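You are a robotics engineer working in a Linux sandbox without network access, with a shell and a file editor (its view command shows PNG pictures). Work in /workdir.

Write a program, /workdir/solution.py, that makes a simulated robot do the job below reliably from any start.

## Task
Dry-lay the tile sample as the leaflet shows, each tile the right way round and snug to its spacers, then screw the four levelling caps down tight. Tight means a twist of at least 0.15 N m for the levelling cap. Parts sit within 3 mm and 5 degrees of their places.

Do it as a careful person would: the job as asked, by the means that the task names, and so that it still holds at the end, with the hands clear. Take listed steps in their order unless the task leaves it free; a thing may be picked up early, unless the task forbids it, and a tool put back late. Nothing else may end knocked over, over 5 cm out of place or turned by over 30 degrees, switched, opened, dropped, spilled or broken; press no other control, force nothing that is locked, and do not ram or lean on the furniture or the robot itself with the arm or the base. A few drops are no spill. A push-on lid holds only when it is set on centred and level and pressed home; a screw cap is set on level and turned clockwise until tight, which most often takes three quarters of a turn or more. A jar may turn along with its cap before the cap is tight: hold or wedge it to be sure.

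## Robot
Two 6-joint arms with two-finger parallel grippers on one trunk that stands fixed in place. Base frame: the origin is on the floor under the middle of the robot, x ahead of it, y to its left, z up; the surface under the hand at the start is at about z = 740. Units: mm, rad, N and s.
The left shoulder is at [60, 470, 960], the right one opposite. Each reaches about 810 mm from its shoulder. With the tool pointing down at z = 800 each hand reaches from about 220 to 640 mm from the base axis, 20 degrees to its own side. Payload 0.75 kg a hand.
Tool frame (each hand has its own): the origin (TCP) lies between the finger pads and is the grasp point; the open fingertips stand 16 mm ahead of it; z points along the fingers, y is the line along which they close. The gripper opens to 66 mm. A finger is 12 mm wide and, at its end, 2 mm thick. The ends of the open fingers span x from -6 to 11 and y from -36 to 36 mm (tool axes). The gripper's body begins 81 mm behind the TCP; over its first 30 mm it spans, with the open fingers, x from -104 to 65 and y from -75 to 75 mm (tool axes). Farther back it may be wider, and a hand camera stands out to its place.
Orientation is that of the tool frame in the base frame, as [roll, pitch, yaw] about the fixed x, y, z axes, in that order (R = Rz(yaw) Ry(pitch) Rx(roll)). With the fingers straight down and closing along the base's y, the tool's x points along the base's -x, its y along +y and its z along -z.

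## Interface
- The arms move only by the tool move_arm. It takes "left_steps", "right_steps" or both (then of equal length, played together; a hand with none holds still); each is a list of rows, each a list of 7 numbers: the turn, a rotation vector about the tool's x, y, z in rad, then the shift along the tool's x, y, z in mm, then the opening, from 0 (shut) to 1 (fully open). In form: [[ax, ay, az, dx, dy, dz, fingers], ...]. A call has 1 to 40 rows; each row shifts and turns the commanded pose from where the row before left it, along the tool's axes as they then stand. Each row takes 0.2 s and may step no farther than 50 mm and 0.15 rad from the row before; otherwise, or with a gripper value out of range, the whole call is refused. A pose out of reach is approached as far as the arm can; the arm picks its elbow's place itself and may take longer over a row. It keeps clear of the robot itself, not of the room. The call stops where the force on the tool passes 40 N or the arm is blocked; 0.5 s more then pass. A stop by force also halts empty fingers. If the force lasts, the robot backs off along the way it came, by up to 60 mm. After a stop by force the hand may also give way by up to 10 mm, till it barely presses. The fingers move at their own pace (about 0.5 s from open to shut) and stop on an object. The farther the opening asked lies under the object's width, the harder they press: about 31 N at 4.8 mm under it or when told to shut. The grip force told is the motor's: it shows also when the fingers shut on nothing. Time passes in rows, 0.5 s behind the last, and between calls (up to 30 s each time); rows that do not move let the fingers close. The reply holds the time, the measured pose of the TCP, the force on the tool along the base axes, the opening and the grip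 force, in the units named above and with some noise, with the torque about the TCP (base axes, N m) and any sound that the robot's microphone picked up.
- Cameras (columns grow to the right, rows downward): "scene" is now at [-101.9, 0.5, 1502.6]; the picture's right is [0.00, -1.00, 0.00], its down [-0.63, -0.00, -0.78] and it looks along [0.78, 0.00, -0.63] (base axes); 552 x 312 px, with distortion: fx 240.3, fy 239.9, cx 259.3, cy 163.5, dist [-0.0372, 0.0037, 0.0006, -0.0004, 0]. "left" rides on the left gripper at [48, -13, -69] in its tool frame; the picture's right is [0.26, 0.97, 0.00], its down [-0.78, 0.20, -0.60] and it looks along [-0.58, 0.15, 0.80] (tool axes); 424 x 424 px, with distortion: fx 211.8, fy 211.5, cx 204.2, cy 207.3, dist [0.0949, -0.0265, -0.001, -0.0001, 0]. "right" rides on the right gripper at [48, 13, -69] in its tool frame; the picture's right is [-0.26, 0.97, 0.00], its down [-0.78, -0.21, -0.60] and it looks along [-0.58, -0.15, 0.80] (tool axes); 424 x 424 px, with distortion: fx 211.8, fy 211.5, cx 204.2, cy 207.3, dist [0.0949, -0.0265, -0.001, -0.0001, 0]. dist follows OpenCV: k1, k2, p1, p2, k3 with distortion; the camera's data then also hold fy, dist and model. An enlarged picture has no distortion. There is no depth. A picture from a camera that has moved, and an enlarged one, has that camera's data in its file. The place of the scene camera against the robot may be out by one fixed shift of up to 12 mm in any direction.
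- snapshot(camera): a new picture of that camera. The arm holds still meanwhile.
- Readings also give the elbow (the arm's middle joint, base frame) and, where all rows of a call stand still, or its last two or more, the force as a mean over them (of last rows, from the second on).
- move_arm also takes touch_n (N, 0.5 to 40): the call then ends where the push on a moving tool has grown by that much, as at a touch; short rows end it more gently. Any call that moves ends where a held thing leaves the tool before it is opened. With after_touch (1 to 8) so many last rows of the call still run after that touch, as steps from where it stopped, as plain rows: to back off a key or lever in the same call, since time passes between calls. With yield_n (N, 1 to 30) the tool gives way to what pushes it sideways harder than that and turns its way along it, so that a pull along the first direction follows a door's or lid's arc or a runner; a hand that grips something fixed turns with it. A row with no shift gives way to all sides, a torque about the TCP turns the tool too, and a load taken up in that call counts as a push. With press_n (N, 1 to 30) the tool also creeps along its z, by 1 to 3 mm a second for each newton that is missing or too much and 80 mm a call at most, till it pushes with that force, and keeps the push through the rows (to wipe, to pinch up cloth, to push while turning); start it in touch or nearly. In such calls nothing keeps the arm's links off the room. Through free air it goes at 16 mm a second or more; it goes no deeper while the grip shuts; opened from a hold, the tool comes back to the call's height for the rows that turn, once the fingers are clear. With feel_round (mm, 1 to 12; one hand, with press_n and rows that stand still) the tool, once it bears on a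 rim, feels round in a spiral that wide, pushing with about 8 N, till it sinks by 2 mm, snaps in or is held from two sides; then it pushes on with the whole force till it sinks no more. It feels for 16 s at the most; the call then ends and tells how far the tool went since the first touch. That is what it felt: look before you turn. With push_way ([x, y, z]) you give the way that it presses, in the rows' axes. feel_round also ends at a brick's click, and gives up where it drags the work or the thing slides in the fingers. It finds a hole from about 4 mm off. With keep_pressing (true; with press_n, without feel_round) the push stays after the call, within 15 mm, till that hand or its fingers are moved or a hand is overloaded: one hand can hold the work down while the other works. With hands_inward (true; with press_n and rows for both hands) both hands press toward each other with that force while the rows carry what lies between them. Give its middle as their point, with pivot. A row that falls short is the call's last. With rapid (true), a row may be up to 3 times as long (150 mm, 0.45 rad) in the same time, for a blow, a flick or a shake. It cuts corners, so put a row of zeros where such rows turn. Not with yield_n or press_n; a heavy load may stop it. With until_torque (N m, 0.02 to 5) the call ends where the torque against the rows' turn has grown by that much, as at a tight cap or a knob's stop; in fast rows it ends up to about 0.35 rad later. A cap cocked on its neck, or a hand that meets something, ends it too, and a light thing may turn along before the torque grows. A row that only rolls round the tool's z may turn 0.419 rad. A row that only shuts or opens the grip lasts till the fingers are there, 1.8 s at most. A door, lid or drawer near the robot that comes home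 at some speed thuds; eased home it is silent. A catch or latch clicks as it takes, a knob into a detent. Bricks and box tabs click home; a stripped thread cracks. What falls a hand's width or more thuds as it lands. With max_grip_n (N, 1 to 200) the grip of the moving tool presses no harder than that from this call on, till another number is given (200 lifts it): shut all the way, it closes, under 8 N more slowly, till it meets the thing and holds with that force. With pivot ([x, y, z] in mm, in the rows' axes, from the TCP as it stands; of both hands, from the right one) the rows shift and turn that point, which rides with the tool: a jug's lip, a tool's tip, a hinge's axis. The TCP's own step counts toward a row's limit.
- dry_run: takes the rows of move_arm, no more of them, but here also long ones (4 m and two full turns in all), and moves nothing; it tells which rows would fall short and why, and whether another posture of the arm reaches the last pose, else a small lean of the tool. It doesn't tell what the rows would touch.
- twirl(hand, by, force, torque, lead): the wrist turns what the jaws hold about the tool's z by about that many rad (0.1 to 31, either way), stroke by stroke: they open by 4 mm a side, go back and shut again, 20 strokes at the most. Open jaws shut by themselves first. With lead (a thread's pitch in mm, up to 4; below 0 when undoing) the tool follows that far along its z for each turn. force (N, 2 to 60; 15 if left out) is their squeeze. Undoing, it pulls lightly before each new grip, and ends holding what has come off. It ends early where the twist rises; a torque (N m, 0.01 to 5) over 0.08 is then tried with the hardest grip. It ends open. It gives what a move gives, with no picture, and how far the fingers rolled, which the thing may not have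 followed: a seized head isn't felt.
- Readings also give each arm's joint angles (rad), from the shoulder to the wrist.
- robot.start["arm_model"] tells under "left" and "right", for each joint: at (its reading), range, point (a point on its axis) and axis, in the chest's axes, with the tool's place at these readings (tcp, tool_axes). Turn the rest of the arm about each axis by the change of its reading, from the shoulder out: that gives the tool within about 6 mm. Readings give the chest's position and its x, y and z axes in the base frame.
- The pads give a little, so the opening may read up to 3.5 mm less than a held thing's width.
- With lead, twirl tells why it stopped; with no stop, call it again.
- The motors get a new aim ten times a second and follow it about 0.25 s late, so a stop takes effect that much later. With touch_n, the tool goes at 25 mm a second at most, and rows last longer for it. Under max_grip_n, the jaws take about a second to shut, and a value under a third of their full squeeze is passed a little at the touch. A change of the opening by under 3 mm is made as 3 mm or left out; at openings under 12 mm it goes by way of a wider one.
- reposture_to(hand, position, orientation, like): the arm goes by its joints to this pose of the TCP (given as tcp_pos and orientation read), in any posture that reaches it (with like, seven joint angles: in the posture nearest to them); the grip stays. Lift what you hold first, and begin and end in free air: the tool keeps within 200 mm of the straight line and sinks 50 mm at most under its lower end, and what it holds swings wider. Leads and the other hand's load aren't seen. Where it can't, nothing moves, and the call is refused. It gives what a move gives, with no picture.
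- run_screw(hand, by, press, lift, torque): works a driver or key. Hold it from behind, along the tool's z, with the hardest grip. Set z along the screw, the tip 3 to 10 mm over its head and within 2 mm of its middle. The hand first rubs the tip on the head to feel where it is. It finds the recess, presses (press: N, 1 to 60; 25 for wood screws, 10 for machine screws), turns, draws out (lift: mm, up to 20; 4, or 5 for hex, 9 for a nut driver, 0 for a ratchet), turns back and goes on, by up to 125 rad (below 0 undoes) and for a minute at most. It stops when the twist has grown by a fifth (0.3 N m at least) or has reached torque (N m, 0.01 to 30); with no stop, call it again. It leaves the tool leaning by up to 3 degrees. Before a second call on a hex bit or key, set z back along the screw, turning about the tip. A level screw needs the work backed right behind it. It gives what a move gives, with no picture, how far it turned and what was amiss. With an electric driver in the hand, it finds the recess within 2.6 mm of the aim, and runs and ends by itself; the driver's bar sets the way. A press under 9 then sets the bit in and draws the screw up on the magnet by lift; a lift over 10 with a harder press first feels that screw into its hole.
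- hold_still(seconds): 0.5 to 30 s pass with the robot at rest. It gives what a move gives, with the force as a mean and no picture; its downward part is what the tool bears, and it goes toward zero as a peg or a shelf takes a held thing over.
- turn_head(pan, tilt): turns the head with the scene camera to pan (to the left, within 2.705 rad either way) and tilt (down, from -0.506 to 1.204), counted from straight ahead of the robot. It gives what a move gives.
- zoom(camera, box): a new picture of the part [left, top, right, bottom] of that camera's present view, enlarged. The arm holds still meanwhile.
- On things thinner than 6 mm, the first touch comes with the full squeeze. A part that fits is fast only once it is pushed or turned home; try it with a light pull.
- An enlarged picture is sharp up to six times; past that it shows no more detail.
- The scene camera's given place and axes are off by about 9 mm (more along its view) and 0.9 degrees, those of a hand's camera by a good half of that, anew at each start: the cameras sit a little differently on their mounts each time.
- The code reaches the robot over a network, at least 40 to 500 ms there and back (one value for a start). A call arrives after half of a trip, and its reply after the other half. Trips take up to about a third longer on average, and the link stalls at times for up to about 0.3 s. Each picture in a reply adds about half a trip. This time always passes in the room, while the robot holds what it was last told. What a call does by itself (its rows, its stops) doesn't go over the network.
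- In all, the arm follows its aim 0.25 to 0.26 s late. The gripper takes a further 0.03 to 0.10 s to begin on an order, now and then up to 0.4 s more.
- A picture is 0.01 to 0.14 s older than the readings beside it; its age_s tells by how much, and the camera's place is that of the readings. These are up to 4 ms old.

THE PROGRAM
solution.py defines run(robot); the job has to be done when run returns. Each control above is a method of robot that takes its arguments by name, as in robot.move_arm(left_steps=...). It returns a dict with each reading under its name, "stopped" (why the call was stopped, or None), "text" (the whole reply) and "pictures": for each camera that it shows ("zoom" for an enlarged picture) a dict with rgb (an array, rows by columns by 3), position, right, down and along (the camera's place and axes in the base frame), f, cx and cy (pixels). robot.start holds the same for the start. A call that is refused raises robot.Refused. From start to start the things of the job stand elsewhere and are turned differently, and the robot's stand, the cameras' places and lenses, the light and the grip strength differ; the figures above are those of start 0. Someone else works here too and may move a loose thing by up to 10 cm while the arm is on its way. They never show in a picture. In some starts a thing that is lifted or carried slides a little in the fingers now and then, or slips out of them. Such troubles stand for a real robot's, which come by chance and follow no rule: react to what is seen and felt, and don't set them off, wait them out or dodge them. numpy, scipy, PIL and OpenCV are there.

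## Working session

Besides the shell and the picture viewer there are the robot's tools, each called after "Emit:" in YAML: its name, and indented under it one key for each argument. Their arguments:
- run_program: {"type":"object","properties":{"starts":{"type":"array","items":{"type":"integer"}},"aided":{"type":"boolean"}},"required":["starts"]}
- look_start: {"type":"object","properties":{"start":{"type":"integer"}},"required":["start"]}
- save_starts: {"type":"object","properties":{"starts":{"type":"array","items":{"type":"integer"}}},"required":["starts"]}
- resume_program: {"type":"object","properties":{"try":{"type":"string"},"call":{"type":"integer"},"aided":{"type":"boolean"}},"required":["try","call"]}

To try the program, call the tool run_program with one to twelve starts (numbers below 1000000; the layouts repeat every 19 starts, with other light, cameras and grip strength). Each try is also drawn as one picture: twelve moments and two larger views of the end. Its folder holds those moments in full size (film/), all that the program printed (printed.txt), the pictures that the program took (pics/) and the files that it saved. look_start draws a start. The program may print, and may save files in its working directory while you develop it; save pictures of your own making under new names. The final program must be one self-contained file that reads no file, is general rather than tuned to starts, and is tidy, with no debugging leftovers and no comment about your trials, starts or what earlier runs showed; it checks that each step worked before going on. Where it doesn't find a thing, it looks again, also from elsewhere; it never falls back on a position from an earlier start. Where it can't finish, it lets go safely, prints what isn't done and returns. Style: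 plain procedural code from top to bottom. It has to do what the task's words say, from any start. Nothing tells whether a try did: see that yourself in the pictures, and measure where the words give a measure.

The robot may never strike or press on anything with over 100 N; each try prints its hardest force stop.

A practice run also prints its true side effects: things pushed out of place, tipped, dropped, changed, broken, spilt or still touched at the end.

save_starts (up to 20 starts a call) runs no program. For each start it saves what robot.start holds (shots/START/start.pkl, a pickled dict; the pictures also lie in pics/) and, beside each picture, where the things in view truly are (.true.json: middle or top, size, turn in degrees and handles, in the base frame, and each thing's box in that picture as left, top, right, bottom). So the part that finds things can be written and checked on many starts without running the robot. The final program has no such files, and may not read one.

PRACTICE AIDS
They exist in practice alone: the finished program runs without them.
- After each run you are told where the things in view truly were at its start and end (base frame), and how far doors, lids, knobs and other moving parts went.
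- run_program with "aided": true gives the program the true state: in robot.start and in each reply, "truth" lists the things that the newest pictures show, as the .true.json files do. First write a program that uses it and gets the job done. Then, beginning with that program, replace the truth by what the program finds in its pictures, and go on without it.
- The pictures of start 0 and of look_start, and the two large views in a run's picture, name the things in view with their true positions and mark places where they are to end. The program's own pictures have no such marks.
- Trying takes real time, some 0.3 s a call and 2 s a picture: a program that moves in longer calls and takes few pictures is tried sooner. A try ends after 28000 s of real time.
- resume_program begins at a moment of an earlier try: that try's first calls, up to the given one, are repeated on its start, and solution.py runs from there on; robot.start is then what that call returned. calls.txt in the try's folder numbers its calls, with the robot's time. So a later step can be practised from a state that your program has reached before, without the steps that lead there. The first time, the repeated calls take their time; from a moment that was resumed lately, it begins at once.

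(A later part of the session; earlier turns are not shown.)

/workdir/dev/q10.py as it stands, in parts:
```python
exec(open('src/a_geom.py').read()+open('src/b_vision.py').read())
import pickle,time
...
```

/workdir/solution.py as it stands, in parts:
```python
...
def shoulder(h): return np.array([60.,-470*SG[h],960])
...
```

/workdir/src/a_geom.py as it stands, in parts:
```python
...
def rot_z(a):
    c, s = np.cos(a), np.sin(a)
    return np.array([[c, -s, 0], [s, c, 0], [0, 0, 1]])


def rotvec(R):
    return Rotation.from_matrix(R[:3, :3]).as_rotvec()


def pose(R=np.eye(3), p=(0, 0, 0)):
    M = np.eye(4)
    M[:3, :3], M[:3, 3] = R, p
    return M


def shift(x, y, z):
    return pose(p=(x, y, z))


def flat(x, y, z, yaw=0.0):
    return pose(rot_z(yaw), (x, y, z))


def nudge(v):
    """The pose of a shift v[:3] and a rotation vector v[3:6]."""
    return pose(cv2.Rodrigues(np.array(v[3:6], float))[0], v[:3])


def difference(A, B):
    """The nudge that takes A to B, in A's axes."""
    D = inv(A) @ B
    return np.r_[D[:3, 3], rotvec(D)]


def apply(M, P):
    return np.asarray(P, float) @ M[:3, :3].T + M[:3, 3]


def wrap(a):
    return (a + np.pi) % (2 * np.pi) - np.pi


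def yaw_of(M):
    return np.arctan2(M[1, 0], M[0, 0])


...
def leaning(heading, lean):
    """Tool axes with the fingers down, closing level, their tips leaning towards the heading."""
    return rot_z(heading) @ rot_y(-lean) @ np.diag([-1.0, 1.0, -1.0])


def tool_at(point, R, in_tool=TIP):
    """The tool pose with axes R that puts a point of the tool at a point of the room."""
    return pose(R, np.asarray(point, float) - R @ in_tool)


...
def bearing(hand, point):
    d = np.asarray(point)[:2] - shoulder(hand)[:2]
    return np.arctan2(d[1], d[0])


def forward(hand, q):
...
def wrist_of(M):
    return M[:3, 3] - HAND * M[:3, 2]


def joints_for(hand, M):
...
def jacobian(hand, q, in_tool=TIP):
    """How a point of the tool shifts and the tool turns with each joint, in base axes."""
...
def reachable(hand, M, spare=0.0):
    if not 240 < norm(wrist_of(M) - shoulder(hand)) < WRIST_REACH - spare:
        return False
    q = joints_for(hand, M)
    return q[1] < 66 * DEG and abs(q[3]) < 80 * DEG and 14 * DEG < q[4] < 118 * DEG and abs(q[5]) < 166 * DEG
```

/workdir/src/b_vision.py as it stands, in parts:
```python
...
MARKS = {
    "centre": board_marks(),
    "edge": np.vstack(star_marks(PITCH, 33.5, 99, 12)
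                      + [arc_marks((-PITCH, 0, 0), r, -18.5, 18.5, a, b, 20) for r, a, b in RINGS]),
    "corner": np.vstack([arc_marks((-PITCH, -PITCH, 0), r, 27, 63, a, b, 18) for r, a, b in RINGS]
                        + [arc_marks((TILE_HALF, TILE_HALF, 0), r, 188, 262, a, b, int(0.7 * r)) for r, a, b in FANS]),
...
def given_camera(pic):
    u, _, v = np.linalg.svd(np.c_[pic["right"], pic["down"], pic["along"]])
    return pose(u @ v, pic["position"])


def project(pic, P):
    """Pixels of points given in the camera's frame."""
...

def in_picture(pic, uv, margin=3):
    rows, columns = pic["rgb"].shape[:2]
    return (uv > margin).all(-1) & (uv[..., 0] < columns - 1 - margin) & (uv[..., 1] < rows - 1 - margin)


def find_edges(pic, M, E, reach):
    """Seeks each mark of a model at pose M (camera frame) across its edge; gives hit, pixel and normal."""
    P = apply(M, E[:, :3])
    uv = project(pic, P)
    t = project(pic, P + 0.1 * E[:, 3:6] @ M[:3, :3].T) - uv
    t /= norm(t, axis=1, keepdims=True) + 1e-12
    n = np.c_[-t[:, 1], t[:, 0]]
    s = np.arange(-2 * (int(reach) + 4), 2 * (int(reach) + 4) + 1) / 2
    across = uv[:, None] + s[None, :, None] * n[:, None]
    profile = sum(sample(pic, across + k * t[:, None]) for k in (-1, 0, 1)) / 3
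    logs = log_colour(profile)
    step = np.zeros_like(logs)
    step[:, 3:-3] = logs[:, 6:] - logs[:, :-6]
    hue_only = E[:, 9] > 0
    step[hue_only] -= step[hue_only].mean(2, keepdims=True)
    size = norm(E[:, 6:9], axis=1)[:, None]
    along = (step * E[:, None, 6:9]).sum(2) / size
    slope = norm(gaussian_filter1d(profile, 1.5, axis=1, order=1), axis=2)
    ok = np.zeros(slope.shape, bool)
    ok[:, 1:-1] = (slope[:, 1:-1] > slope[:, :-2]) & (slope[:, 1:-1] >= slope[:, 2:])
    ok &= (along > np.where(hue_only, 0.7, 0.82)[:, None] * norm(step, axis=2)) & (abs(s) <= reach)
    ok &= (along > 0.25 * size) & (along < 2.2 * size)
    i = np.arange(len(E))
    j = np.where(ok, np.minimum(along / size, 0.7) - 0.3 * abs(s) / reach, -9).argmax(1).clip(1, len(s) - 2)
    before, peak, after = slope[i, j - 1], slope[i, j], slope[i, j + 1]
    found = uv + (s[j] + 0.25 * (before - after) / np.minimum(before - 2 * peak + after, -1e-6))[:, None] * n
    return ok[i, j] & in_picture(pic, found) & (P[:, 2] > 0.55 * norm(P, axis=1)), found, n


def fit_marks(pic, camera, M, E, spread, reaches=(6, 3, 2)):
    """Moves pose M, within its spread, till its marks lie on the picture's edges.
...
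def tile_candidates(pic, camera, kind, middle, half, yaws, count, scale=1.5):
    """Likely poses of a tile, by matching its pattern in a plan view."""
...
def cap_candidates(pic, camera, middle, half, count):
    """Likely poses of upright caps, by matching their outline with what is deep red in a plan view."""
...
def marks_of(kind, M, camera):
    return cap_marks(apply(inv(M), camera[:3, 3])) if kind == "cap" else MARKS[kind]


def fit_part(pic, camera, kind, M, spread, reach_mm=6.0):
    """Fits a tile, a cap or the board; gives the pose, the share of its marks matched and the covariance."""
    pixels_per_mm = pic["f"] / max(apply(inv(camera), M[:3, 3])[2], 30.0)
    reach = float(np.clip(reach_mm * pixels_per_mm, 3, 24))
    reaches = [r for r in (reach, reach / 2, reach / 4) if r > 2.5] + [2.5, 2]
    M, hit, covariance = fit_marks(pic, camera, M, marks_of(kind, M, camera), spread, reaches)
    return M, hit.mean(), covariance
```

```bash
cd /workdir; cat > src/c_arm.py <<'E'

# ---------------------------------------------------------------- moving an arm

# An arm's error model: joint offsets, camera shift and turn, shift of the base, bending of three joints.
MODEL_SPREAD = np.r_[np.array([1.5, 1, 1, 3, 3, 3]) * DEG, [4] * 3, [0.45 * DEG] * 3, 20, 20, 4, [0.15 * DEG] * 3]


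class Trouble(Exception):
    """A step did not work out."""


def reading_of(reply, hand):
    return pose(Rotation.from_euler("xyz", reply[hand + "_orientation"]).as_matrix(), reply[hand + "_tcp_pos"])


def new_arm(robot, hand):
    read = reading_of(robot.start, hand)
    mount = inv(read) @ given_camera(robot.start["pictures"][hand])
    return {"robot": robot, "hand": hand, "read": read, "aim": read, "mounts": [mount], "mount": mount,
            "width": robot.start[hand + "_grip_width"], "opening": FULL_OPEN, "reply": robot.start,
            "model": np.zeros(len(MODEL_SPREAD)), "views": [], "way": np.zeros(6), "sag": np.zeros(6), "held": None}


def joint_errors(model, q):
    fore = np.sin(q[1] + q[2])
    tool = np.sin(q[1] + q[2] + q[4])
    return model[:6] + np.array([0, model[15] * 3 * (np.sin(q[1] + ELBOW_SET) - 0.8), model[16] * (2 * fore + tool - 2.3),
                                 0, model[17] * 2 * (tool - 0.3), 0])


def true_pose(arm, read=None, model=None):
    """Where the tool truly is at a reading."""
    model = arm["model"] if model is None else model
    q = joints_for(arm["hand"], arm["read"] if read is None else read)
    return shift(*model[12:15]) @ forward(arm["hand"], q + joint_errors(model, q))


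def joints_to_read(arm, M):
    """What the joints read when the tool truly is at M."""
    q = joints_for(arm["hand"], shift(*-arm["model"][12:15]) @ M)
    return q - joint_errors(arm["model"], q)


def can_reach(arm, M, spare=0.0):
    return reachable(arm["hand"], shift(*-arm["model"][12:15]) @ M, spare)


def lead(arm, q, way):
    """How far the command has to lie beyond the joints to make them move the given ways against friction."""
    out = norm(forward(arm["hand"], q)[:2, 3] - shoulder(arm["hand"])[:2])
    friction = np.array([0.25, 0.1 + 0.0012 * out, 0.42, 0.15, 0.1, 0.2]) * DEG
    return arm["sag"] + np.array([0, -0.0024 * (out - 370) * DEG, 0, 0, 0, 0]) + way * friction


def take_reply(arm, reply):
    hand = arm["hand"]
    arm.update(reply=reply, read=reading_of(reply, hand), width=reply[hand + "_grip_width"])
    if reply["stopped"]:
        arm.update(aim=arm["read"], way=np.zeros(6))
    return reply["stopped"]


def send(arm, aims, still=0, **options):
    """Commands a series of poses, as the motors read them; gives the reason if the arm was stopped."""
    rows, last = [], arm["aim"]
    for aim in aims:
        step = difference(last, aim)
        n = int(np.ceil(max(norm(step[:3]) / 48, norm(step[3:]) / 0.145, 1e-3)))
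        for k in range(n):
            turned = nudge(step * k / n)[:3, :3]
            rows.append([*(step[3:] / n), *(turned.T @ step[:3] / n), arm["opening"] / FULL_OPEN])
        last = aim
    rows += [[0, 0, 0, 0, 0, 0, arm["opening"] / FULL_OPEN]] * still
    arm["aim"] = last
    for k in range(0, len(rows), 40):
        steps = {arm["hand"] + "_steps": [[float(v) for v in row] for row in rows[k:k + 40]]}
        stopped = take_reply(arm, arm["robot"].move_arm(**steps, **options))
        if stopped:
            note("stopped", arm["hand"], stopped)  #DEV
            return stopped
    return None


def follow(arm, poses, still=0, extra=0.0, **options):
    """Takes the tool through true poses, one a row; 'extra' is added to the joints' commands."""
    start = turning = joints_for(arm["hand"], arm["read"])
    aims = []
    for M in poses:
        q = joints_to_read(arm, M)
        moving = abs(q - turning) > 0.05 * DEG
        arm["way"] = np.where(moving, np.sign(q - turning), arm["way"])
        turning = np.where(moving, q, turning)
        command = q + lead(arm, q, arm["way"]) + extra
        aims.append(forward(arm["hand"], command))
    stopped = send(arm, aims, still, **options)
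    if not stopped and not np.any(extra) and still:
        lag = q - joints_for(arm["hand"], arm["read"])
        arm["sag"] += np.where((abs(q - start) > DEG) & (abs(lag) < 1.5 * DEG), 0.4 * lag, 0)
    return stopped


def eased(n):
    t = np.arange(1, n + 1) / n
    return 0.3 * t + 0.7 * t * t * (3 - 2 * t)


def straight(A, B, step=18.0, turn=0.08):
    """Poses that take the fingertips in a line from A to B."""
    a, b = apply(A, TIP), apply(B, TIP)
    spin = difference(A, B)[3:]
    n = int(np.ceil(max(norm(b - a) / step, norm(spin) / turn, 1e-3)))
    return [tool_at(a + t * (b - a), (A @ nudge(np.r_[0, 0, 0, t * spin]))[:3, :3]) for t in eased(n)]


def miss_of(arm, goal, point=TIP):
    """Shift of a tool point and turn, in base axes, that would bring the tool to the goal."""
    M = true_pose(arm)
    return np.r_[apply(goal, point) - apply(M, point), rotvec(goal[:3, :3] @ M[:3, :3].T)]


def settle(arm, goal, level=1.0, height=1.5, angle=0.8 * DEG, point=TIP, tries=8):
    """Trims the pose till it is within the tolerances, with as few of the stiff big joints as will do."""
    hand = arm["hand"]
    weights = 1 / np.array([level, level, height, angle, angle, angle])
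    for attempt in range(tries + 1):
        miss = miss_of(arm, goal, point) * weights
        if max(norm(miss[:2]), abs(miss[2]), norm(miss[3:])) < 1:
            note("  settled", attempt, miss[:3] / weights[:3], miss[3:] / weights[3:] / DEG)  #DEV
            return True
        if attempt == tries:
            break
        q = joints_for(hand, arm["read"])
        J = jacobian(hand, q, point) * weights[:, None]
        options = []
        for used in itertools.product((False, True), repeat=3):
            used = np.r_[used, [True] * 3]
            dq = np.zeros(6)
            dq[used] = np.linalg.solve(J[:, used].T @ J[:, used] + np.eye(used.sum()) * 300, J[:, used].T @ miss)
            scatter = np.where(dq * arm["way"] < 0, 0.14, 0.07) * DEG * used * norm(J, axis=0)
            options.append((norm(J @ dq - miss) ** 2 + norm(scatter[:3]) ** 2 * 0.6, dq))
        dq = min(options, key=lambda option: option[0])[1]
        moving = abs(dq) > 0.03 * DEG
        way = np.where(moving, np.sign(dq), arm["way"])
        command = joints_for(hand, arm["aim"]) + dq * moving + 0.8 * (lead(arm, q, way) - lead(arm, q, arm["way"]))
        if attempt:
            command += np.where(stuck & (way == arm["way"]) & moving, way * 0.08 * DEG, 0)
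        arm["way"] = way
        if send(arm, [forward(hand, command)], still=2):
            return False
        stuck = moving & ((joints_for(hand, arm["read"]) - q) * way < 0.35 * abs(dq))
    note("  not settled", miss[:3] / weights[:3], miss[3:] / weights[3:] / DEG)  #DEV
    return False


def go_to(arm, goal, step=18.0, still=2):
    """A straight move through free air."""
    if follow(arm, straight(true_pose(arm), goal, step), still):
        raise Trouble("the %s arm was stopped: %s" % (arm["hand"], arm["reply"]["stopped"]))
    note("  go", arm["hand"], apply(goal, TIP), "miss", miss_of(arm, goal)[:3])  #DEV


def set_fingers(arm, opening, still=3):
    arm["opening"] = float(np.clip(opening, 0, FULL_OPEN))
    send(arm, [], still)
    return arm["width"]


def swing(hand, A, B):
    """Poses from A to B that stay within reach and within the wrist's range, and keep a held thing level."""
    ends = []
    for M in (A, B):
        heading = np.arctan2(-M[0, 1], M[1, 1]) * 1.0
        lean = np.arctan2(M[:3, 2] @ rot_z(heading)[:, 0], -M[2, 2])
        w = wrist_of(M) - shoulder(hand)
        waist = np.arctan2(w[1], w[0])
        ends.append(np.r_[waist, np.hypot(w[0], w[1]), M[2, 3], wrap(heading - waist), lean,
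                          rotvec(leaning(heading, lean).T @ M[:3, :3])])
    change = ends[1] - ends[0]
    turn = max(abs(change[0] + change[3]) + abs(change[4]), 1.3 * abs(change[3]))
    poses = []
    for t in eased(int(np.ceil(max(norm(B[:3, 3] - A[:3, 3]) / 24, turn / 0.1, 2)))):
        waist, out, z, heading, lean, *rest = ends[0] + t * change
        R = leaning(waist + heading, lean) @ nudge(np.r_[0, 0, 0, rest])[:3, :3]
        height = z - HAND * R[2, 2] - shoulder(hand)[2]
        out = min(out, np.sqrt((WRIST_REACH + 4) ** 2 - height ** 2))
        poses.append(pose(R, shoulder(hand) + rot_z(waist) @ (out, 0, height) + HAND * R[:, 2]))
    return poses


# ---------------------------------------------------------------- keeping clear

def finger_outline(width, side, depth=66.0):
    """Points on the surface of one wedge-shaped finger, in the tool's frame."""
    back = np.arange(0, depth, 4.0)
    half, thick = TIP_HALF_WIDTH + 0.36 * back, 2 + 0.36 * back
    return np.vstack([np.c_[TIP[0] + u * half, side * (width / 2 + v * thick), TIP[2] - back]
                      for u, v in ((-1, 0), (-1, 1), (1, 0), (1, 1), (1, 0.5), (0, 0), (0, 1))])


def hand_balls(hand, width):
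    """The hand as balls (x, y, z, radius) in the tool's frame: fingers, camera, rail and bracket."""
    fingers = np.vstack([finger_outline(width, side) for side in (-1, 1)])
    balls = [(54, 14 * SIDE[hand], -77, 17), (40, 8 * SIDE[hand], -85, 8), (-80, 0, -130, 36)]
    balls += [(x, y, -92, 14) for x in (-12, 24) for y in range(-66, 67, 22)]
    balls += [(x, side * (width / 2 + y), -58, 12) for x in (-10, 22) for y in (8, 18) for side in (-1, 1)]
    return np.vstack([np.c_[fingers, np.zeros(len(fingers))], balls])


def part_balls(kind):
    """The lower outline of a part as balls in its own frame."""
    if kind == "cap":
        a = np.arange(12) * np.pi / 6
        return np.c_[FLANGE_RADIUS * np.cos(a), FLANGE_RADIUS * np.sin(a), 0 * a - CAP_HEIGHT, 0 * a]
    steps = np.linspace(-TILE_HALF, TILE_HALF, 9)
    return np.array([(x, y, -TILE_THICK, 0) for x in steps for y in steps])


def moved_balls(M, balls):
    return np.c_[apply(M, balls[:, :3]), balls[:, 3]]


def prism(M, half_x, half_y, rounding=0.0):
    return M[0, 3], M[1, 3], M[2, 3], yaw_of(M), half_x, half_y, rounding


def spacers(job):
    prisms = []
    for k in range(4):
        M = job["board"] @ flat(0, 0, 0, k * QUARTER) @ shift(PITCH / 2, PITCH / 2, 0)
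        low = M @ shift(0, 0, -5)
        prisms += [prism(M @ shift(0, 0, POST_TOP), 0, 0, POST_RADIUS), prism(low, SPACER_ARM, 1.5), prism(low, 1.5, SPACER_ARM)]
    return prisms


def part_prisms(part):
    M = part["pose"]
    if part["kind"] == "cap":
        return [prism(M, 0, 0, CAP_RADIUS), prism(M @ shift(0, 0, FLANGE_HEIGHT - CAP_HEIGHT), 0, 0, FLANGE_RADIUS)]
    return [prism(M, TILE_HALF, TILE_HALF)]


def obstacles(job, without=None, ground=True):
    """Everything on the table as upright prisms: top centre, yaw, half sizes and rounding."""
    prisms = spacers(job) + [prism(job["board"], TILE_HALF, TILE_HALF)]
    if ground:
        prisms += [prism(job["board"] @ shift(0, 0, -TILE_THICK), BOARD_HALF, BOARD_HALF), prism(shift(0, 0, TABLE_Z), 5e3, 5e3)]
    for part in job["parts"]:
        if part is not without:
            prisms += part_prisms(part)
    return np.array(prisms)


def distances(balls, prisms):
    """Level distance and height of each ball's centre from each prism."""
    dx, dy = balls[:, None, 0] - prisms[:, 0], balls[:, None, 1] - prisms[:, 1]
    c, s = np.cos(prisms[:, 3]), np.sin(prisms[:, 3])
    x, y = abs(c * dx + s * dy) - prisms[:, 4], abs(c * dy - s * dx) - prisms[:, 5]
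    level = np.hypot(np.maximum(x, 0), np.maximum(y, 0)) + np.minimum(np.maximum(x, y), 0) - prisms[:, 6]
    return level, balls[:, None, 2] - prisms[:, 2]


def clearance(balls, prisms):
    level, above = distances(balls, prisms)
    gap = np.hypot(np.maximum(level, 0), np.maximum(above, 0)) + np.minimum(np.maximum(level, above), 0)
    return (gap - balls[:, None, 3]).min()


def rise_needed(balls, prisms, beside, over):
    level, above = distances(balls, prisms)
    return np.where(level - balls[:, None, 3] < beside, over + balls[:, None, 3] - above, -1e3).max()


def travel(job, arm, goal, still=2):
    """Takes the hand, with what it holds, up, across and down to the goal, clear of all that stands about."""
    start = true_pose(arm)
    balls = hand_balls(arm["hand"], arm["width"])
    held = arm["held"]
    if held:
        balls = np.vstack([balls, moved_balls(held["in_tool"], part_balls(held["kind"]))])
    prisms = obstacles(job, held)
    across = [start] + swing(arm["hand"], start, goal)
    lifts = np.array([max(0.0, rise_needed(moved_balls(M, balls), prisms, 22, 14 if held else 24)) for M in across])
    heights = np.array([M[2, 3] for M in across]) + lifts
    heights = np.minimum(np.maximum.accumulate(heights), np.maximum.accumulate(heights[::-1])[::-1])
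    heights = np.max([np.r_[heights[1:], heights[-1]], heights, np.r_[heights[0], heights[:-1]]], axis=0)
    across = [shift(0, 0, z - M[2, 3]) @ M for M, z in zip(across, heights)]
    path = straight(start, across[0], 14) + across[1:] + straight(across[-1], goal, 14)
    if follow(arm, path, still):
        raise Trouble("the %s arm was stopped: %s" % (arm["hand"], arm["reply"]["stopped"]))
    note("  travel", arm["hand"], apply(goal, TIP), "miss", miss_of(arm, goal)[:3], "rows", len(path))  #DEV


def park(job, arm):
    """Takes the hand out of the head camera's view of the table and out of the other hand's way."""
    goal = pose(leaning(0.0, 0.0), (310, -470 * SIDE[arm["hand"]], 960))
    if norm(true_pose(arm)[:3, 3] - goal[:3, 3]) > 60:
        travel(job, arm, goal, still=0)

E
cat > src/d_look.py <<'E'

# ---------------------------------------------------------------- looking

def box_around(pic, camera, middle, half, aspect):
    """The pixel box of a camera's plain picture that holds a ball about a point."""
    P = apply(inv(camera), middle)
    rows, columns = pic["rgb"].shape[:2]
    high = min(half * pic["f"] / max(P[2], 30.0), rows / 2)
    wide = min(high * aspect, columns / 2)
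    u, v = np.clip(project(pic, P), (wide, high), (columns - wide, rows - high))
    return [int(u - wide), int(v - high), int(u + wide), int(v + high)]


def hand_picture(arm, middle=None, half=60.0):
    """A picture of a hand's camera, enlarged about a point if one is given, and the camera's true pose."""
    robot, hand = arm["robot"], arm["hand"]
    in_tool = nudge(arm["model"][6:12]) @ arm["mount"]
    if middle is None:
        pic = robot.snapshot(camera=hand)["pictures"][hand]
    else:
        box = box_around(robot.start["pictures"][hand], true_pose(arm) @ in_tool, middle, half, 1.0)
        pic = robot.zoom(camera=hand, box=box)["pictures"]["zoom"]
    pic = dict(pic, read=given_camera(pic) @ inv(arm["mount"]), in_tool=in_tool)
    pic["hidden"] = np.zeros(pic["rgb"].shape[:2], np.uint8)
    for side in (-1, 1):
        P = apply(inv(in_tool), finger_outline(arm["width"], side))
        hull = cv2.convexHull(project(pic, P[P[:, 2] > 8]).clip(-3000, 3000).astype(np.int32))
        cv2.fillConvexPoly(pic["hidden"], hull, 1)
    return pic, true_pose(arm, pic["read"]) @ in_tool


def head_picture(job, middle, half):
    """An enlarged picture of the head camera about a point, and the camera's true pose."""
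    robot = job["robot"]
    box = box_around(job["head view"], job["head fix"] @ given_camera(job["head view"]), middle, half, 1.75)
    pic = robot.zoom(camera="scene", box=box)["pictures"]["zoom"]
    return pic, job["head fix"] @ given_camera(pic)


def find_board(job):
    """Finds the board with the head camera, and corrects that camera's pose by it."""
    robot = job["robot"]
    for pan, tilt in ((0.0, 0.82), (0.15, 0.7), (-0.15, 0.95)):
        robot.turn_head(pan=pan, tilt=tilt)
        robot.hold_still(seconds=0.5)
        job["head view"] = robot.snapshot(camera="scene")["pictures"]["scene"]
        job["head fix"] = np.eye(4)
        pic, camera = head_picture(job, (500, 0, FACE_Z), 230)
        for guess in tile_candidates(pic, camera, "centre", (500, 0, FACE_Z), (200, 300), np.arange(-40, 45, 8) * DEG, 3):
            pic, camera = head_picture(job, guess[:3, 3], 135)
            guess = fit_part(pic, camera, "centre", guess, (10, 10, 5, 0.01, 0.01, 0.1))[0]
            seen, share, _ = fit_part(pic, camera, "centre", guess, (20, 20, 15, 0.03, 0.03, 0.1))
            note("board", seen[:3, 3], yaw_of(seen) / DEG, share)  #DEV
            if share > 0.45:
                ray = seen[:3, 3] - camera[:3, 3]
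                job["board"] = flat(*(seen[:2, 3] + 0.6 * ray[:2] / ray[2] * (FACE_Z - seen[2, 3])), FACE_Z, yaw_of(seen))
                job["head fix"] = job["board"] @ inv(seen)
                return
    raise Trouble("the board was not found")


def refit_model(arm):
    """Fits the arm's error model to all its views of the board."""
    def misses(x):
        model = x * MODEL_SPREAD
        in_tool = nudge(model[6:12]) @ arm["mount"]
        return np.concatenate([x] + [
            weight @ difference(board, true_pose(arm, given @ inv(arm["mount"]), model) @ in_tool @ seen)
            for given, seen, board, weight in arm["views"]])

    result = least_squares(misses, arm["model"] / MODEL_SPREAD, loss="soft_l1", f_scale=2.0, max_nfev=15)
    arm["model"] = result.x * MODEL_SPREAD
    return np.sqrt(np.mean(result.fun[len(MODEL_SPREAD):] ** 2))


def view_board(job, arm, doubt):
    """Measures the board from where the hand is and adds that view to the arm's; doubt is in mm."""
    pic, camera = hand_picture(arm)
    board = job["board"]
    turn = doubt / 250
    guesses = [board]
    if doubt > 4:
        yaws = yaw_of(board) + np.arange(-12, 13, 4) * DEG
        guesses = tile_candidates(pic, camera, "centre", board[:3, 3], (2 * doubt + 10,) * 2, yaws, 2)
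    for guess in guesses:
        spread = (doubt, doubt, doubt, turn, turn, turn)
        if doubt > 4:
            middle = MARKS["centre"][norm(MARKS["centre"][:, :2], axis=1) < PITCH]
            guess = fit_marks(pic, camera, guess, middle, spread, (7, 4, 2.5))[0]
        seen, share, covariance = fit_part(pic, camera, "centre", guess, np.multiply(spread, 3), 8 if doubt > 4 else 4)
        note("  view", round(share, 2), difference(board, seen) * [1, 1, 1, 57, 57, 57], np.sqrt(np.diag(covariance)) * [1, 1, 1, 57, 57, 57])  #DEV
        if share > 0.4:
            covariance = covariance + np.diag(np.r_[[0.2] * 3, [0.07 * DEG] * 3] ** 2)
            arm["mounts"].append(inv(arm["read"]) @ given_camera(pic))
            arm["mount"][:3, 3] = np.median([M[:3, 3] for M in arm["mounts"]], axis=0)
            arm["views"].append((given_camera(pic), inv(camera) @ seen, board, np.linalg.cholesky(inv(covariance)).T))
            return True
    return False


def calibrate(job, arm):
    """Looks at the board from several postures to learn where the hand and its camera truly are."""
    hand, middle = arm["hand"], job["board"][:3, 3]
    toward = bearing(hand, middle)
    fit = np.inf
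    postures = ((0, 15, 170), (-45, 10, 150), (45, 10, 150), (0, 35, 130), (-35, 32, 140), (35, 32, 140),
                (0, -5, 190), (-70, 0, 170), (70, 0, 170), (-20, 22, 200), (20, 22, 120), (0, 25, 160))
    for heading, lean, height in postures:
        R = leaning(toward + heading * DEG * SIDE[hand], lean * DEG)
        camera_at = arm["mount"][:3, 3]
        for back in range(60, 260, 10):
            eye = middle + (0, 0, height) - rot_z(toward + 0.6 * heading * DEG * SIDE[hand])[:, 0] * back
            goal = tool_at(eye, R, camera_at)
            if can_reach(arm, goal, 12):
                break
        else:
            continue
        goal[2, 3] = max(goal[2, 3], FACE_Z + 75)
        travel(job, arm, goal, still=4)
        if view_board(job, arm, (20, 12, 8, 5)[len(arm["views"])] if len(arm["views"]) < 4 else 4):
            fit = refit_model(arm)
        if len(arm["views"]) >= 8 and fit < 1.5:
            break
    note("model", hand, round(fit, 2), arm["model"][:6] / DEG, arm["model"][6:9], arm["model"][9:12] / DEG, arm["model"][12:15], arm["model"][15:] / DEG)  #DEV
    if len(arm["views"]) < 5 or fit > 3:
        raise Trouble("the %s hand's camera could not make out the board" % hand)


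def top_of(kind, ground):
    return ground + (CAP_HEIGHT if kind == "cap" else TILE_THICK)


def parts_in(job, pic, camera, middle, half):
    """The loose tiles and caps that a picture shows standing on the table about a point."""
    found = []
    for kind in ("edge", "corner", "cap"):
        level = np.r_[middle[:2], top_of(kind, TABLE_Z)]
        if kind == "cap":
            guesses = cap_candidates(pic, camera, level, half, 10)
        else:
            guesses = tile_candidates(pic, camera, kind, level, half, np.arange(0, 360, 10) * DEG, 9, 2.0)
        for guess in guesses:
            M, share, _ = fit_part(pic, camera, kind, guess, (6, 6, 0, 0, 0, 0 if kind == "cap" else 0.15))
            if share > 0.3: note("  cand", kind, M[:3, 3], round(yaw_of(M) / DEG, 1), round(share, 2))  #DEV
            if share > (0.45 if kind == "cap" else 0.62) and abs(apply(inv(job["board"]), M[:3, 3])[:2]).max() > BOARD_HALF:
                found.append({"kind": kind, "pose": M, "share": share, "place": None})
    return found


def survey(job):
    """Finds all loose parts anew with the head camera."""
    found = []
    for side in (-1, 1):
        middle = job["board"][:3, 3] + (20, side * 280, -10)
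        found += parts_in(job, *head_picture(job, middle, 185), middle, (290, 300))
    job["parts"] = [part for part in job["parts"] if part["place"] is not None]
    for part in sorted(found, key=lambda part: -part["share"]):
        if all(norm(part["pose"][:2, 3] - other["pose"][:2, 3]) > 30 for other in job["parts"]):
            job["parts"].append(part)

E
cat > dev/devhead.py <<'E'
import pickle, os
np.set_printoptions(precision=2, suppress=True, linewidth=220)
def note(*a): print(*a)
def save_job(job, name):
    d = {k: v for k, v in job.items() if k not in ("robot", "arms")}
    d["arms"] = {h: {k: v for k, v in a.items() if k != "robot"} for h, a in job["arms"].items()}
    pickle.dump(d, open(name + ".pkl", "wb"))
    print("saved", name, "at clock", max(a["reply"]["clock"] for a in job["arms"].values()))
def load_job(robot, path):
    job = pickle.load(open(path, "rb")); job["robot"] = robot
    for a in job["arms"].values(): a["robot"] = robot
    return job
E
cat > dev/m1.py <<'E'
def run(robot):
    arms = {h: new_arm(robot, h) for h in SIDE}
    job = {"robot": robot, "arms": arms, "parts": []}
    for arm in arms.values():
        follow(arm, swing(arm["hand"], arm["read"], pose(leaning(0.0, 0.0), (310, -470 * SIDE[arm["hand"]], 960))))
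    find_board(job)
    survey(job)
    for arm in arms.values():
        calibrate(job, arm)
        park(job, arm)
    save_job(job, "cal")
E
cat > build.sh <<'E'
#!/bin/bash
# build.sh main.py : dev build
cd /workdir; cat src/[a-d]_*.py $(ls src/[e-y]_*.py 2>/dev/null) dev/devhead.py $1 > solution.py; python3 -c "import ast;ast.parse(open('solution.py').read())"
E
chmod +x build.sh
python3 - <<'E'
s=open('src/b_vision.py').read()
s=s.replace('''    return ok[i, j] & in_picture(pic, found) & (P[:, 2] > 0.55 * norm(P, axis=1)), found, n
''','''    return ok[i, j] & in_sight(pic, P, found), found, n
''')
s=s.replace('''def in_picture(pic, uv, margin=3):
    rows, columns = pic["rgb"].shape[:2]
    return (uv > margin).all(-1) & (uv[..., 0] < columns - 1 - margin) & (uv[..., 1] < rows - 1 - margin)
''','''def in_sight(pic, P, uv):
    """Which points, given in the camera's frame and as pixels, are in the picture and not behind a finger."""
    rows, columns = pic["rgb"].shape[:2]
    inside = (uv > 3).all(1) & (uv < (columns - 4, rows - 4)).all(1) & (P[:, 2] > 0.55 * norm(P, axis=1))
    if "hidden" in pic:
        u, v = np.round(uv[inside]).astype(int).T
        inside[inside] = pic["hidden"][v, u] == 0
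    return inside
''')
s=s.replace('''    M, hit, covariance = fit_marks(pic, camera, M, marks_of(kind, M, camera), spread, reaches)
    return M, hit.mean(), covariance
''','''    E = marks_of(kind, M, camera)
    M, hit, covariance = fit_marks(pic, camera, M, E, spread, reaches)
    P = apply(inv(camera) @ M, E[:, :3])
    if "dump" in globals(): dump(pic, camera, M, kind, E, hit)  #DEV
    return M, hit.sum() / max(in_sight(pic, P, project(pic, P)).sum(), 0.5 * len(E)), covariance
''')
s=s.replace("the share of its marks matched","the share of its visible marks matched")
open('src/b_vision.py','w').write(s)
s=open('src/c_arm.py').read()
s=s.replace("np.arctan2(-M[0, 1], M[1, 1]) * 1.0","np.arctan2(-M[0, 1], M[1, 1])")
s=s.replace('''"mounts": [mount], "mount": mount,''','''"mounts": [mount], "mount": mount.copy(),
            "plain view": robot.start["pictures"][hand],''')
open('src/c_arm.py','w').write(s)
s=open('src/d_look.py').read()
s=s.replace('box_around(robot.start["pictures"][hand],','box_around(arm["plain view"],')
open('src/d_look.py','w').write(s)
E
./build.sh dev/m1.py
```

```text
(no output)
```

Emit:
run_program:
  starts: [0]
  aided: true

```text
start 0: the program ran to its end; ended at 120 s after 43 calls; force stops 0; side effects: none; picture: runs/008_start0/film.png
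truly, at the start (base frame, mm): edge tile middle [435.0, 218.0, 748.0], turned 168.0 degrees; corner tile middle [401.0, 310.0, 748.0], turned 108.0 degrees; edge tile middle [408.0, -304.0, 748.0], turned 94.0 degrees; corner tile middle [421.0, -198.0, 748.0], turned 124.0 degrees; edge tile middle [672.0, 394.0, 748.0], turned -53.0 degrees; corner tile middle [533.0, 260.0, 748.0], turned -163.0 degrees; edge tile middle [546.0, -146.0, 748.0], turned 166.0 degrees; corner tile middle [488.0, -306.0, 748.0], turned 93.0 degrees; levelling cap middle [700.0, 286.0, 754.0], turned -130.0 degrees; levelling cap middle [625.0, 209.0, 754.0], turned 114.0 degrees; levelling cap middle [558.0, -285.0, 754.0], turned 114.0 degrees; levelling cap middle [657.0, -233.0, 754.0], turned -34.0 degrees
truly, at the end (base frame, mm): edge tile middle [435.0, 218.0, 748.0], turned 168.0 degrees; corner tile middle [401.0, 310.0, 748.0], turned 108.0 degrees; edge tile middle [408.0, -304.0, 748.0], turned 94.0 degrees; corner tile middle [421.0, -198.0, 748.0], turned 124.0 degrees; edge tile middle [672.0, 394.0, 748.0], turned -53.0 degrees; corner tile middle [533.0, 260.0, 748.0], turned -163.0 degrees; edge tile middle [546.0, -146.0, 748.0], turned 166.0 degrees; corner tile middle [488.0, -306.0, 748.0], turned 93.0 degrees; levelling cap middle [700.0, 286.0, 754.0], turned -130.0 degrees; levelling cap middle [625.0, 209.0, 754.0], turned 114.0 degrees; levelling cap middle [558.0, -285.0, 754.0], turned 114.0 degrees; levelling cap middle [657.0, -233.0, 754.0], turned -34.0 degrees
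ows 25
  view 0.94 [ 0.4   1.29 -0.18  0.04  0.01  0.08] [0.09 0.11 0.12 0.08 0.09 0.11]
  travel left [555.93   2.79 852.  ] miss [ 1.93 -0.9   2.53] rows 15
  view 0.66 [ 0.05  0.96 -0.54  0.03  0.01 -0.07] [0.26 0.17 0.49 0.12 0.12 0.13]
  travel left [547.8   37.58 857.63] miss [-0.64 -0.25 -2.82] rows 12
  view 0.9 [ 0.38 -0.08 -0.26 -0.01 -0.08 -0.03] [0.13 0.1  0.22 0.06 0.09 0.07]
  travel left [520.13  14.29 857.59] miss [-0.72  0.42  1.6 ] rows 20
  view 0.95 [-0.06 -0.56 -0.05 -0.03  0.04 -0.06] [0.08 0.12 0.2  0.09 0.06 0.07]
  travel left [450.08 106.4  868.37] miss [-0.66 -0.85  4.1 ] rows 15
  view 0.92 [-0.51  0.27  0.07  0.05  0.06 -0.12] [0.1  0.11 0.16 0.11 0.11 0.06]
  travel left [422.9   46.6  851.82] miss [-0.36 -0.27  5.84] rows 20
  view 0.72 [-0.2  -0.15  0.29 -0.2   0.01  0.04] [0.13 0.19 0.32 0.21 0.11 0.08]
model left 0.53 [-0.76  0.2  -0.37  2.7  -2.27  2.41] [ 1.89  5.32 -3.14] [-0.36 -0.23 -0.05] [-19.36  -6.14  -1.9 ] [-0.03 -0.06  0.01]
  travel left [305.6 470.  945. ] miss [2.92 3.51 6.39] rows 21
  travel right [498.96 -38.3  865.01] miss [1.12 1.55 1.64] rows 22
  view 0.96 [14.91  1.56 -1.63 -1.64  0.33 -4.14] [0.09 0.08 0.11 0.08 0.07 0.05]
  travel right [454.73 -46.27 839.76] miss [-1.21 -2.32 -1.7 ] rows 15
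  view 0.9 [ 0.11  0.28  1.42  0.03 -0.59 -0.09] [0.19 0.11 0.26 0.17 0.09 0.08]
  travel right [490.22 -94.46 839.79] miss [ 1.69 -0.18  0.79] rows 25
  view 0.93 [ 1.1  -0.52 -0.28 -0.05 -0.14 -0.07] [0.09 0.09 0.11 0.07 0.09 0.06]
  travel right [541.47   4.69 851.3 ] miss [-1.07 -1.95 -1.47] rows 15
  view 0.87 [-0.07  0.72 -0.09  0.07 -0.   -0.06] [0.16 0.15 0.32 0.09 0.1  0.12]
  travel right [530.61 -24.4  856.85] miss [-0.64 -2.4  -3.87] rows 12
  view 0.97 [-0.11  0.13  0.01  0.06  0.09  0.08] [0.14 0.09 0.2  0.06 0.09 0.08]
  travel right [511.39 -12.2  856.8 ] miss [2.63 1.02 0.3 ] rows 21
  view 0.95 [-0.04  0.36 -0.23 -0.02 -0.03 -0.04] [0.08 0.14 0.19 0.09 0.06 0.08]
  travel right [ 437.55 -101.53  867.37] miss [0.09 1.18 1.83] rows 15
  view 0.91 [ 0.09 -0.09  0.1   0.1   0.08 -0.01] [0.12 0.13 0.19 0.1  0.1  0.07]
  travel right [394.57 -29.87 850.89] miss [-0.94 -0.25  0.93] rows 20
  view 0.61 [-0.58  0.36  0.54  0.09  0.1  -0.01] [0.17 0.69 0.67 0.59 0.21 0.14]
model right 0.39 [-1.13  0.21 -0.18  2.63 -1.29 -5.85] [-1.47  0.4  -1.34] [ 0.09  0.07 -0.09] [-17.92  -9.88  -2.06] [-0.03 -0.06  0.03]
  travel right [ 305.6 -470.   945. ] miss [ 4.17 -2.89  4.39] rows 22
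saved cal at clock 119.9
```

```bash
cd /workdir; ls; ls runs src dev; cat src/a_geom.py
```

```text
build.sh
dev
kd.pkl
list.py
m1.png
m2.png
pics
q1.py
runs
shots
solution.py
src
start0
t.png
t1.png
t2.png
t3.png
dev:
devhead.py
e2.py
e3.py
e4.py
e5.py
ex.py
kin.py
m1.py
mont.py
q10.py
q11.py
q12.py
q2.py
q3.py
q4.py
q5.py
q6.py
q7.py
q8.py
q9.py
vis.py

runs:
002_start1
003_start0
004_start0
005_start0
006_start0
006_start3
007_start3
008_start0

src:
a_geom.py
b_vision.py
c_arm.py
d_look.py
"""Dry-lays the tile sample and screws its four levelling caps down.

Lengths are in mm, angles in rad, poses are 4x4 matrices in the base frame.
"""
import itertools

import cv2
import numpy as np
from numpy.linalg import inv, norm
from scipy.ndimage import gaussian_filter1d
from scipy.optimize import least_squares
from scipy.spatial.transform import Rotation

DEG = np.pi / 180
QUARTER = np.pi / 2
UP = np.array([0.0, 0.0, 1.0])

# The kit.
TABLE_Z = 740.0
BOARD_HALF, BOARD_Z = 130.0, 750.0
TILE_HALF, TILE_THICK, PITCH = 29.0, 16.0, 61.0
FACE_Z = BOARD_Z + TILE_THICK
SPACER_ARM, POST_RADIUS, POST_TOP = 12.5, 4.1, 23.0
CAP_HEIGHT, CAP_RADIUS, FLANGE_RADIUS, FLANGE_HEIGHT, BORE_RADIUS = 28.0, 15.05, 18.0, 5.9, 4.42

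# The robot.
SIDE = {"left": -1, "right": 1}
UPPER_ARM, FOREARM, HAND, ELBOW_SET = 305.85, 300.0, 199.8, 0.196
WRIST_REACH = 596.0
FULL_OPEN = 66.0
TIP = np.array([4.4, 0.0, 15.0])
TIP_HALF_WIDTH = 5.0


# ---------------------------------------------------------------- geometry

def rot_x(a):
    c, s = np.cos(a), np.sin(a)
    return np.array([[1, 0, 0], [0, c, -s], [0, s, c]])


def rot_y(a):
    c, s = np.cos(a), np.sin(a)
    return np.array([[c, 0, s], [0, 1, 0], [-s, 0, c]])


def rot_z(a):
    c, s = np.cos(a), np.sin(a)
    return np.array([[c, -s, 0], [s, c, 0], [0, 0, 1]])


def rotvec(R):
    return Rotation.from_matrix(R[:3, :3]).as_rotvec()


def pose(R=np.eye(3), p=(0, 0, 0)):
    M = np.eye(4)
    M[:3, :3], M[:3, 3] = R, p
    return M


def shift(x, y, z):
    return pose(p=(x, y, z))


def flat(x, y, z, yaw=0.0):
    return pose(rot_z(yaw), (x, y, z))


def nudge(v):
    """The pose of a shift v[:3] and a rotation vector v[3:6]."""
    return pose(cv2.Rodrigues(np.array(v[3:6], float))[0], v[:3])


def difference(A, B):
    """The nudge that takes A to B, in A's axes."""
    D = inv(A) @ B
    return np.r_[D[:3, 3], rotvec(D)]


def apply(M, P):
    return np.asarray(P, float) @ M[:3, :3].T + M[:3, 3]


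def wrap(a):
    return (a + np.pi) % (2 * np.pi) - np.pi


def yaw_of(M):
    return np.arctan2(M[1, 0], M[0, 0])


def tilt_of(M):
    return np.arccos(np.clip(M[2, 2], -1, 1))


def leaning(heading, lean):
    """Tool axes with the fingers down, closing level, their tips leaning towards the heading."""
    return rot_z(heading) @ rot_y(-lean) @ np.diag([-1.0, 1.0, -1.0])


def tool_at(point, R, in_tool=TIP):
    """The tool pose with axes R that puts a point of the tool at a point of the room."""
    return pose(R, np.asarray(point, float) - R @ in_tool)


# ---------------------------------------------------------------- arm kinematics

def shoulder(hand):
    return np.array([60.0, -470.0 * SIDE[hand], 960.0])


def bearing(hand, point):
    d = np.asarray(point)[:2] - shoulder(hand)[:2]
    return np.arctan2(d[1], d[0])


def forward(hand, q):
    s = SIDE[hand]
    upper = rot_z(s * q[0]) @ rot_y(q[1] + ELBOW_SET - QUARTER)
    fore = rot_z(s * q[0]) @ rot_y(q[1] + q[2] - QUARTER)
    tool = fore @ rot_x(s * q[3]) @ rot_y(q[4]) @ rot_x(s * q[5])
    p = shoulder(hand) + UPPER_ARM * upper[:, 0] + FOREARM * fore[:, 0] + HAND * tool[:, 0]
    return pose(tool @ rot_y(QUARTER), p)


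def wrist_of(M):
    return M[:3, 3] - HAND * M[:3, 2]


def joints_for(hand, M):
    s = SIDE[hand]
    w = wrist_of(M) - shoulder(hand)
    d = norm(w)
    bend = np.arccos(np.clip((d * d - UPPER_ARM ** 2 - FOREARM ** 2) / (2 * UPPER_ARM * FOREARM), -1, 1))
    rise = np.arcsin(w[2] / d) + np.arctan2(FOREARM * np.sin(bend), UPPER_ARM + FOREARM * np.cos(bend))
    waist, lift, elbow = np.arctan2(w[1], w[0]), QUARTER - ELBOW_SET - rise, bend + ELBOW_SET
    W = (rot_z(waist) @ rot_y(lift + elbow - QUARTER)).T @ M[:3, :3] @ rot_y(-QUARTER)
    return np.array([s * waist, lift, elbow, s * np.arctan2(W[1, 0], -W[2, 0]),
                     np.arccos(np.clip(W[0, 0], -1, 1)), s * np.arctan2(W[0, 1], W[0, 2])])


def jacobian(hand, q, in_tool=TIP):
    """How a point of the tool shifts and the tool turns with each joint, in base axes."""
    M = forward(hand, q)
    columns = []
    for step in np.eye(6) * 1e-5:
        N = forward(hand, q + step)
        columns.append(np.r_[apply(N, in_tool) - apply(M, in_tool), rotvec(N[:3, :3] @ M[:3, :3].T)])
    return np.array(columns).T / 1e-5


def reachable(hand, M, spare=0.0):
    if not 240 < norm(wrist_of(M) - shoulder(hand)) < WRIST_REACH - spare:
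        return False
    q = joints_for(hand, M)
    return q[1] < 66 * DEG and abs(q[3]) < 80 * DEG and 14 * DEG < q[4] < 118 * DEG and abs(q[5]) < 166 * DEG
```

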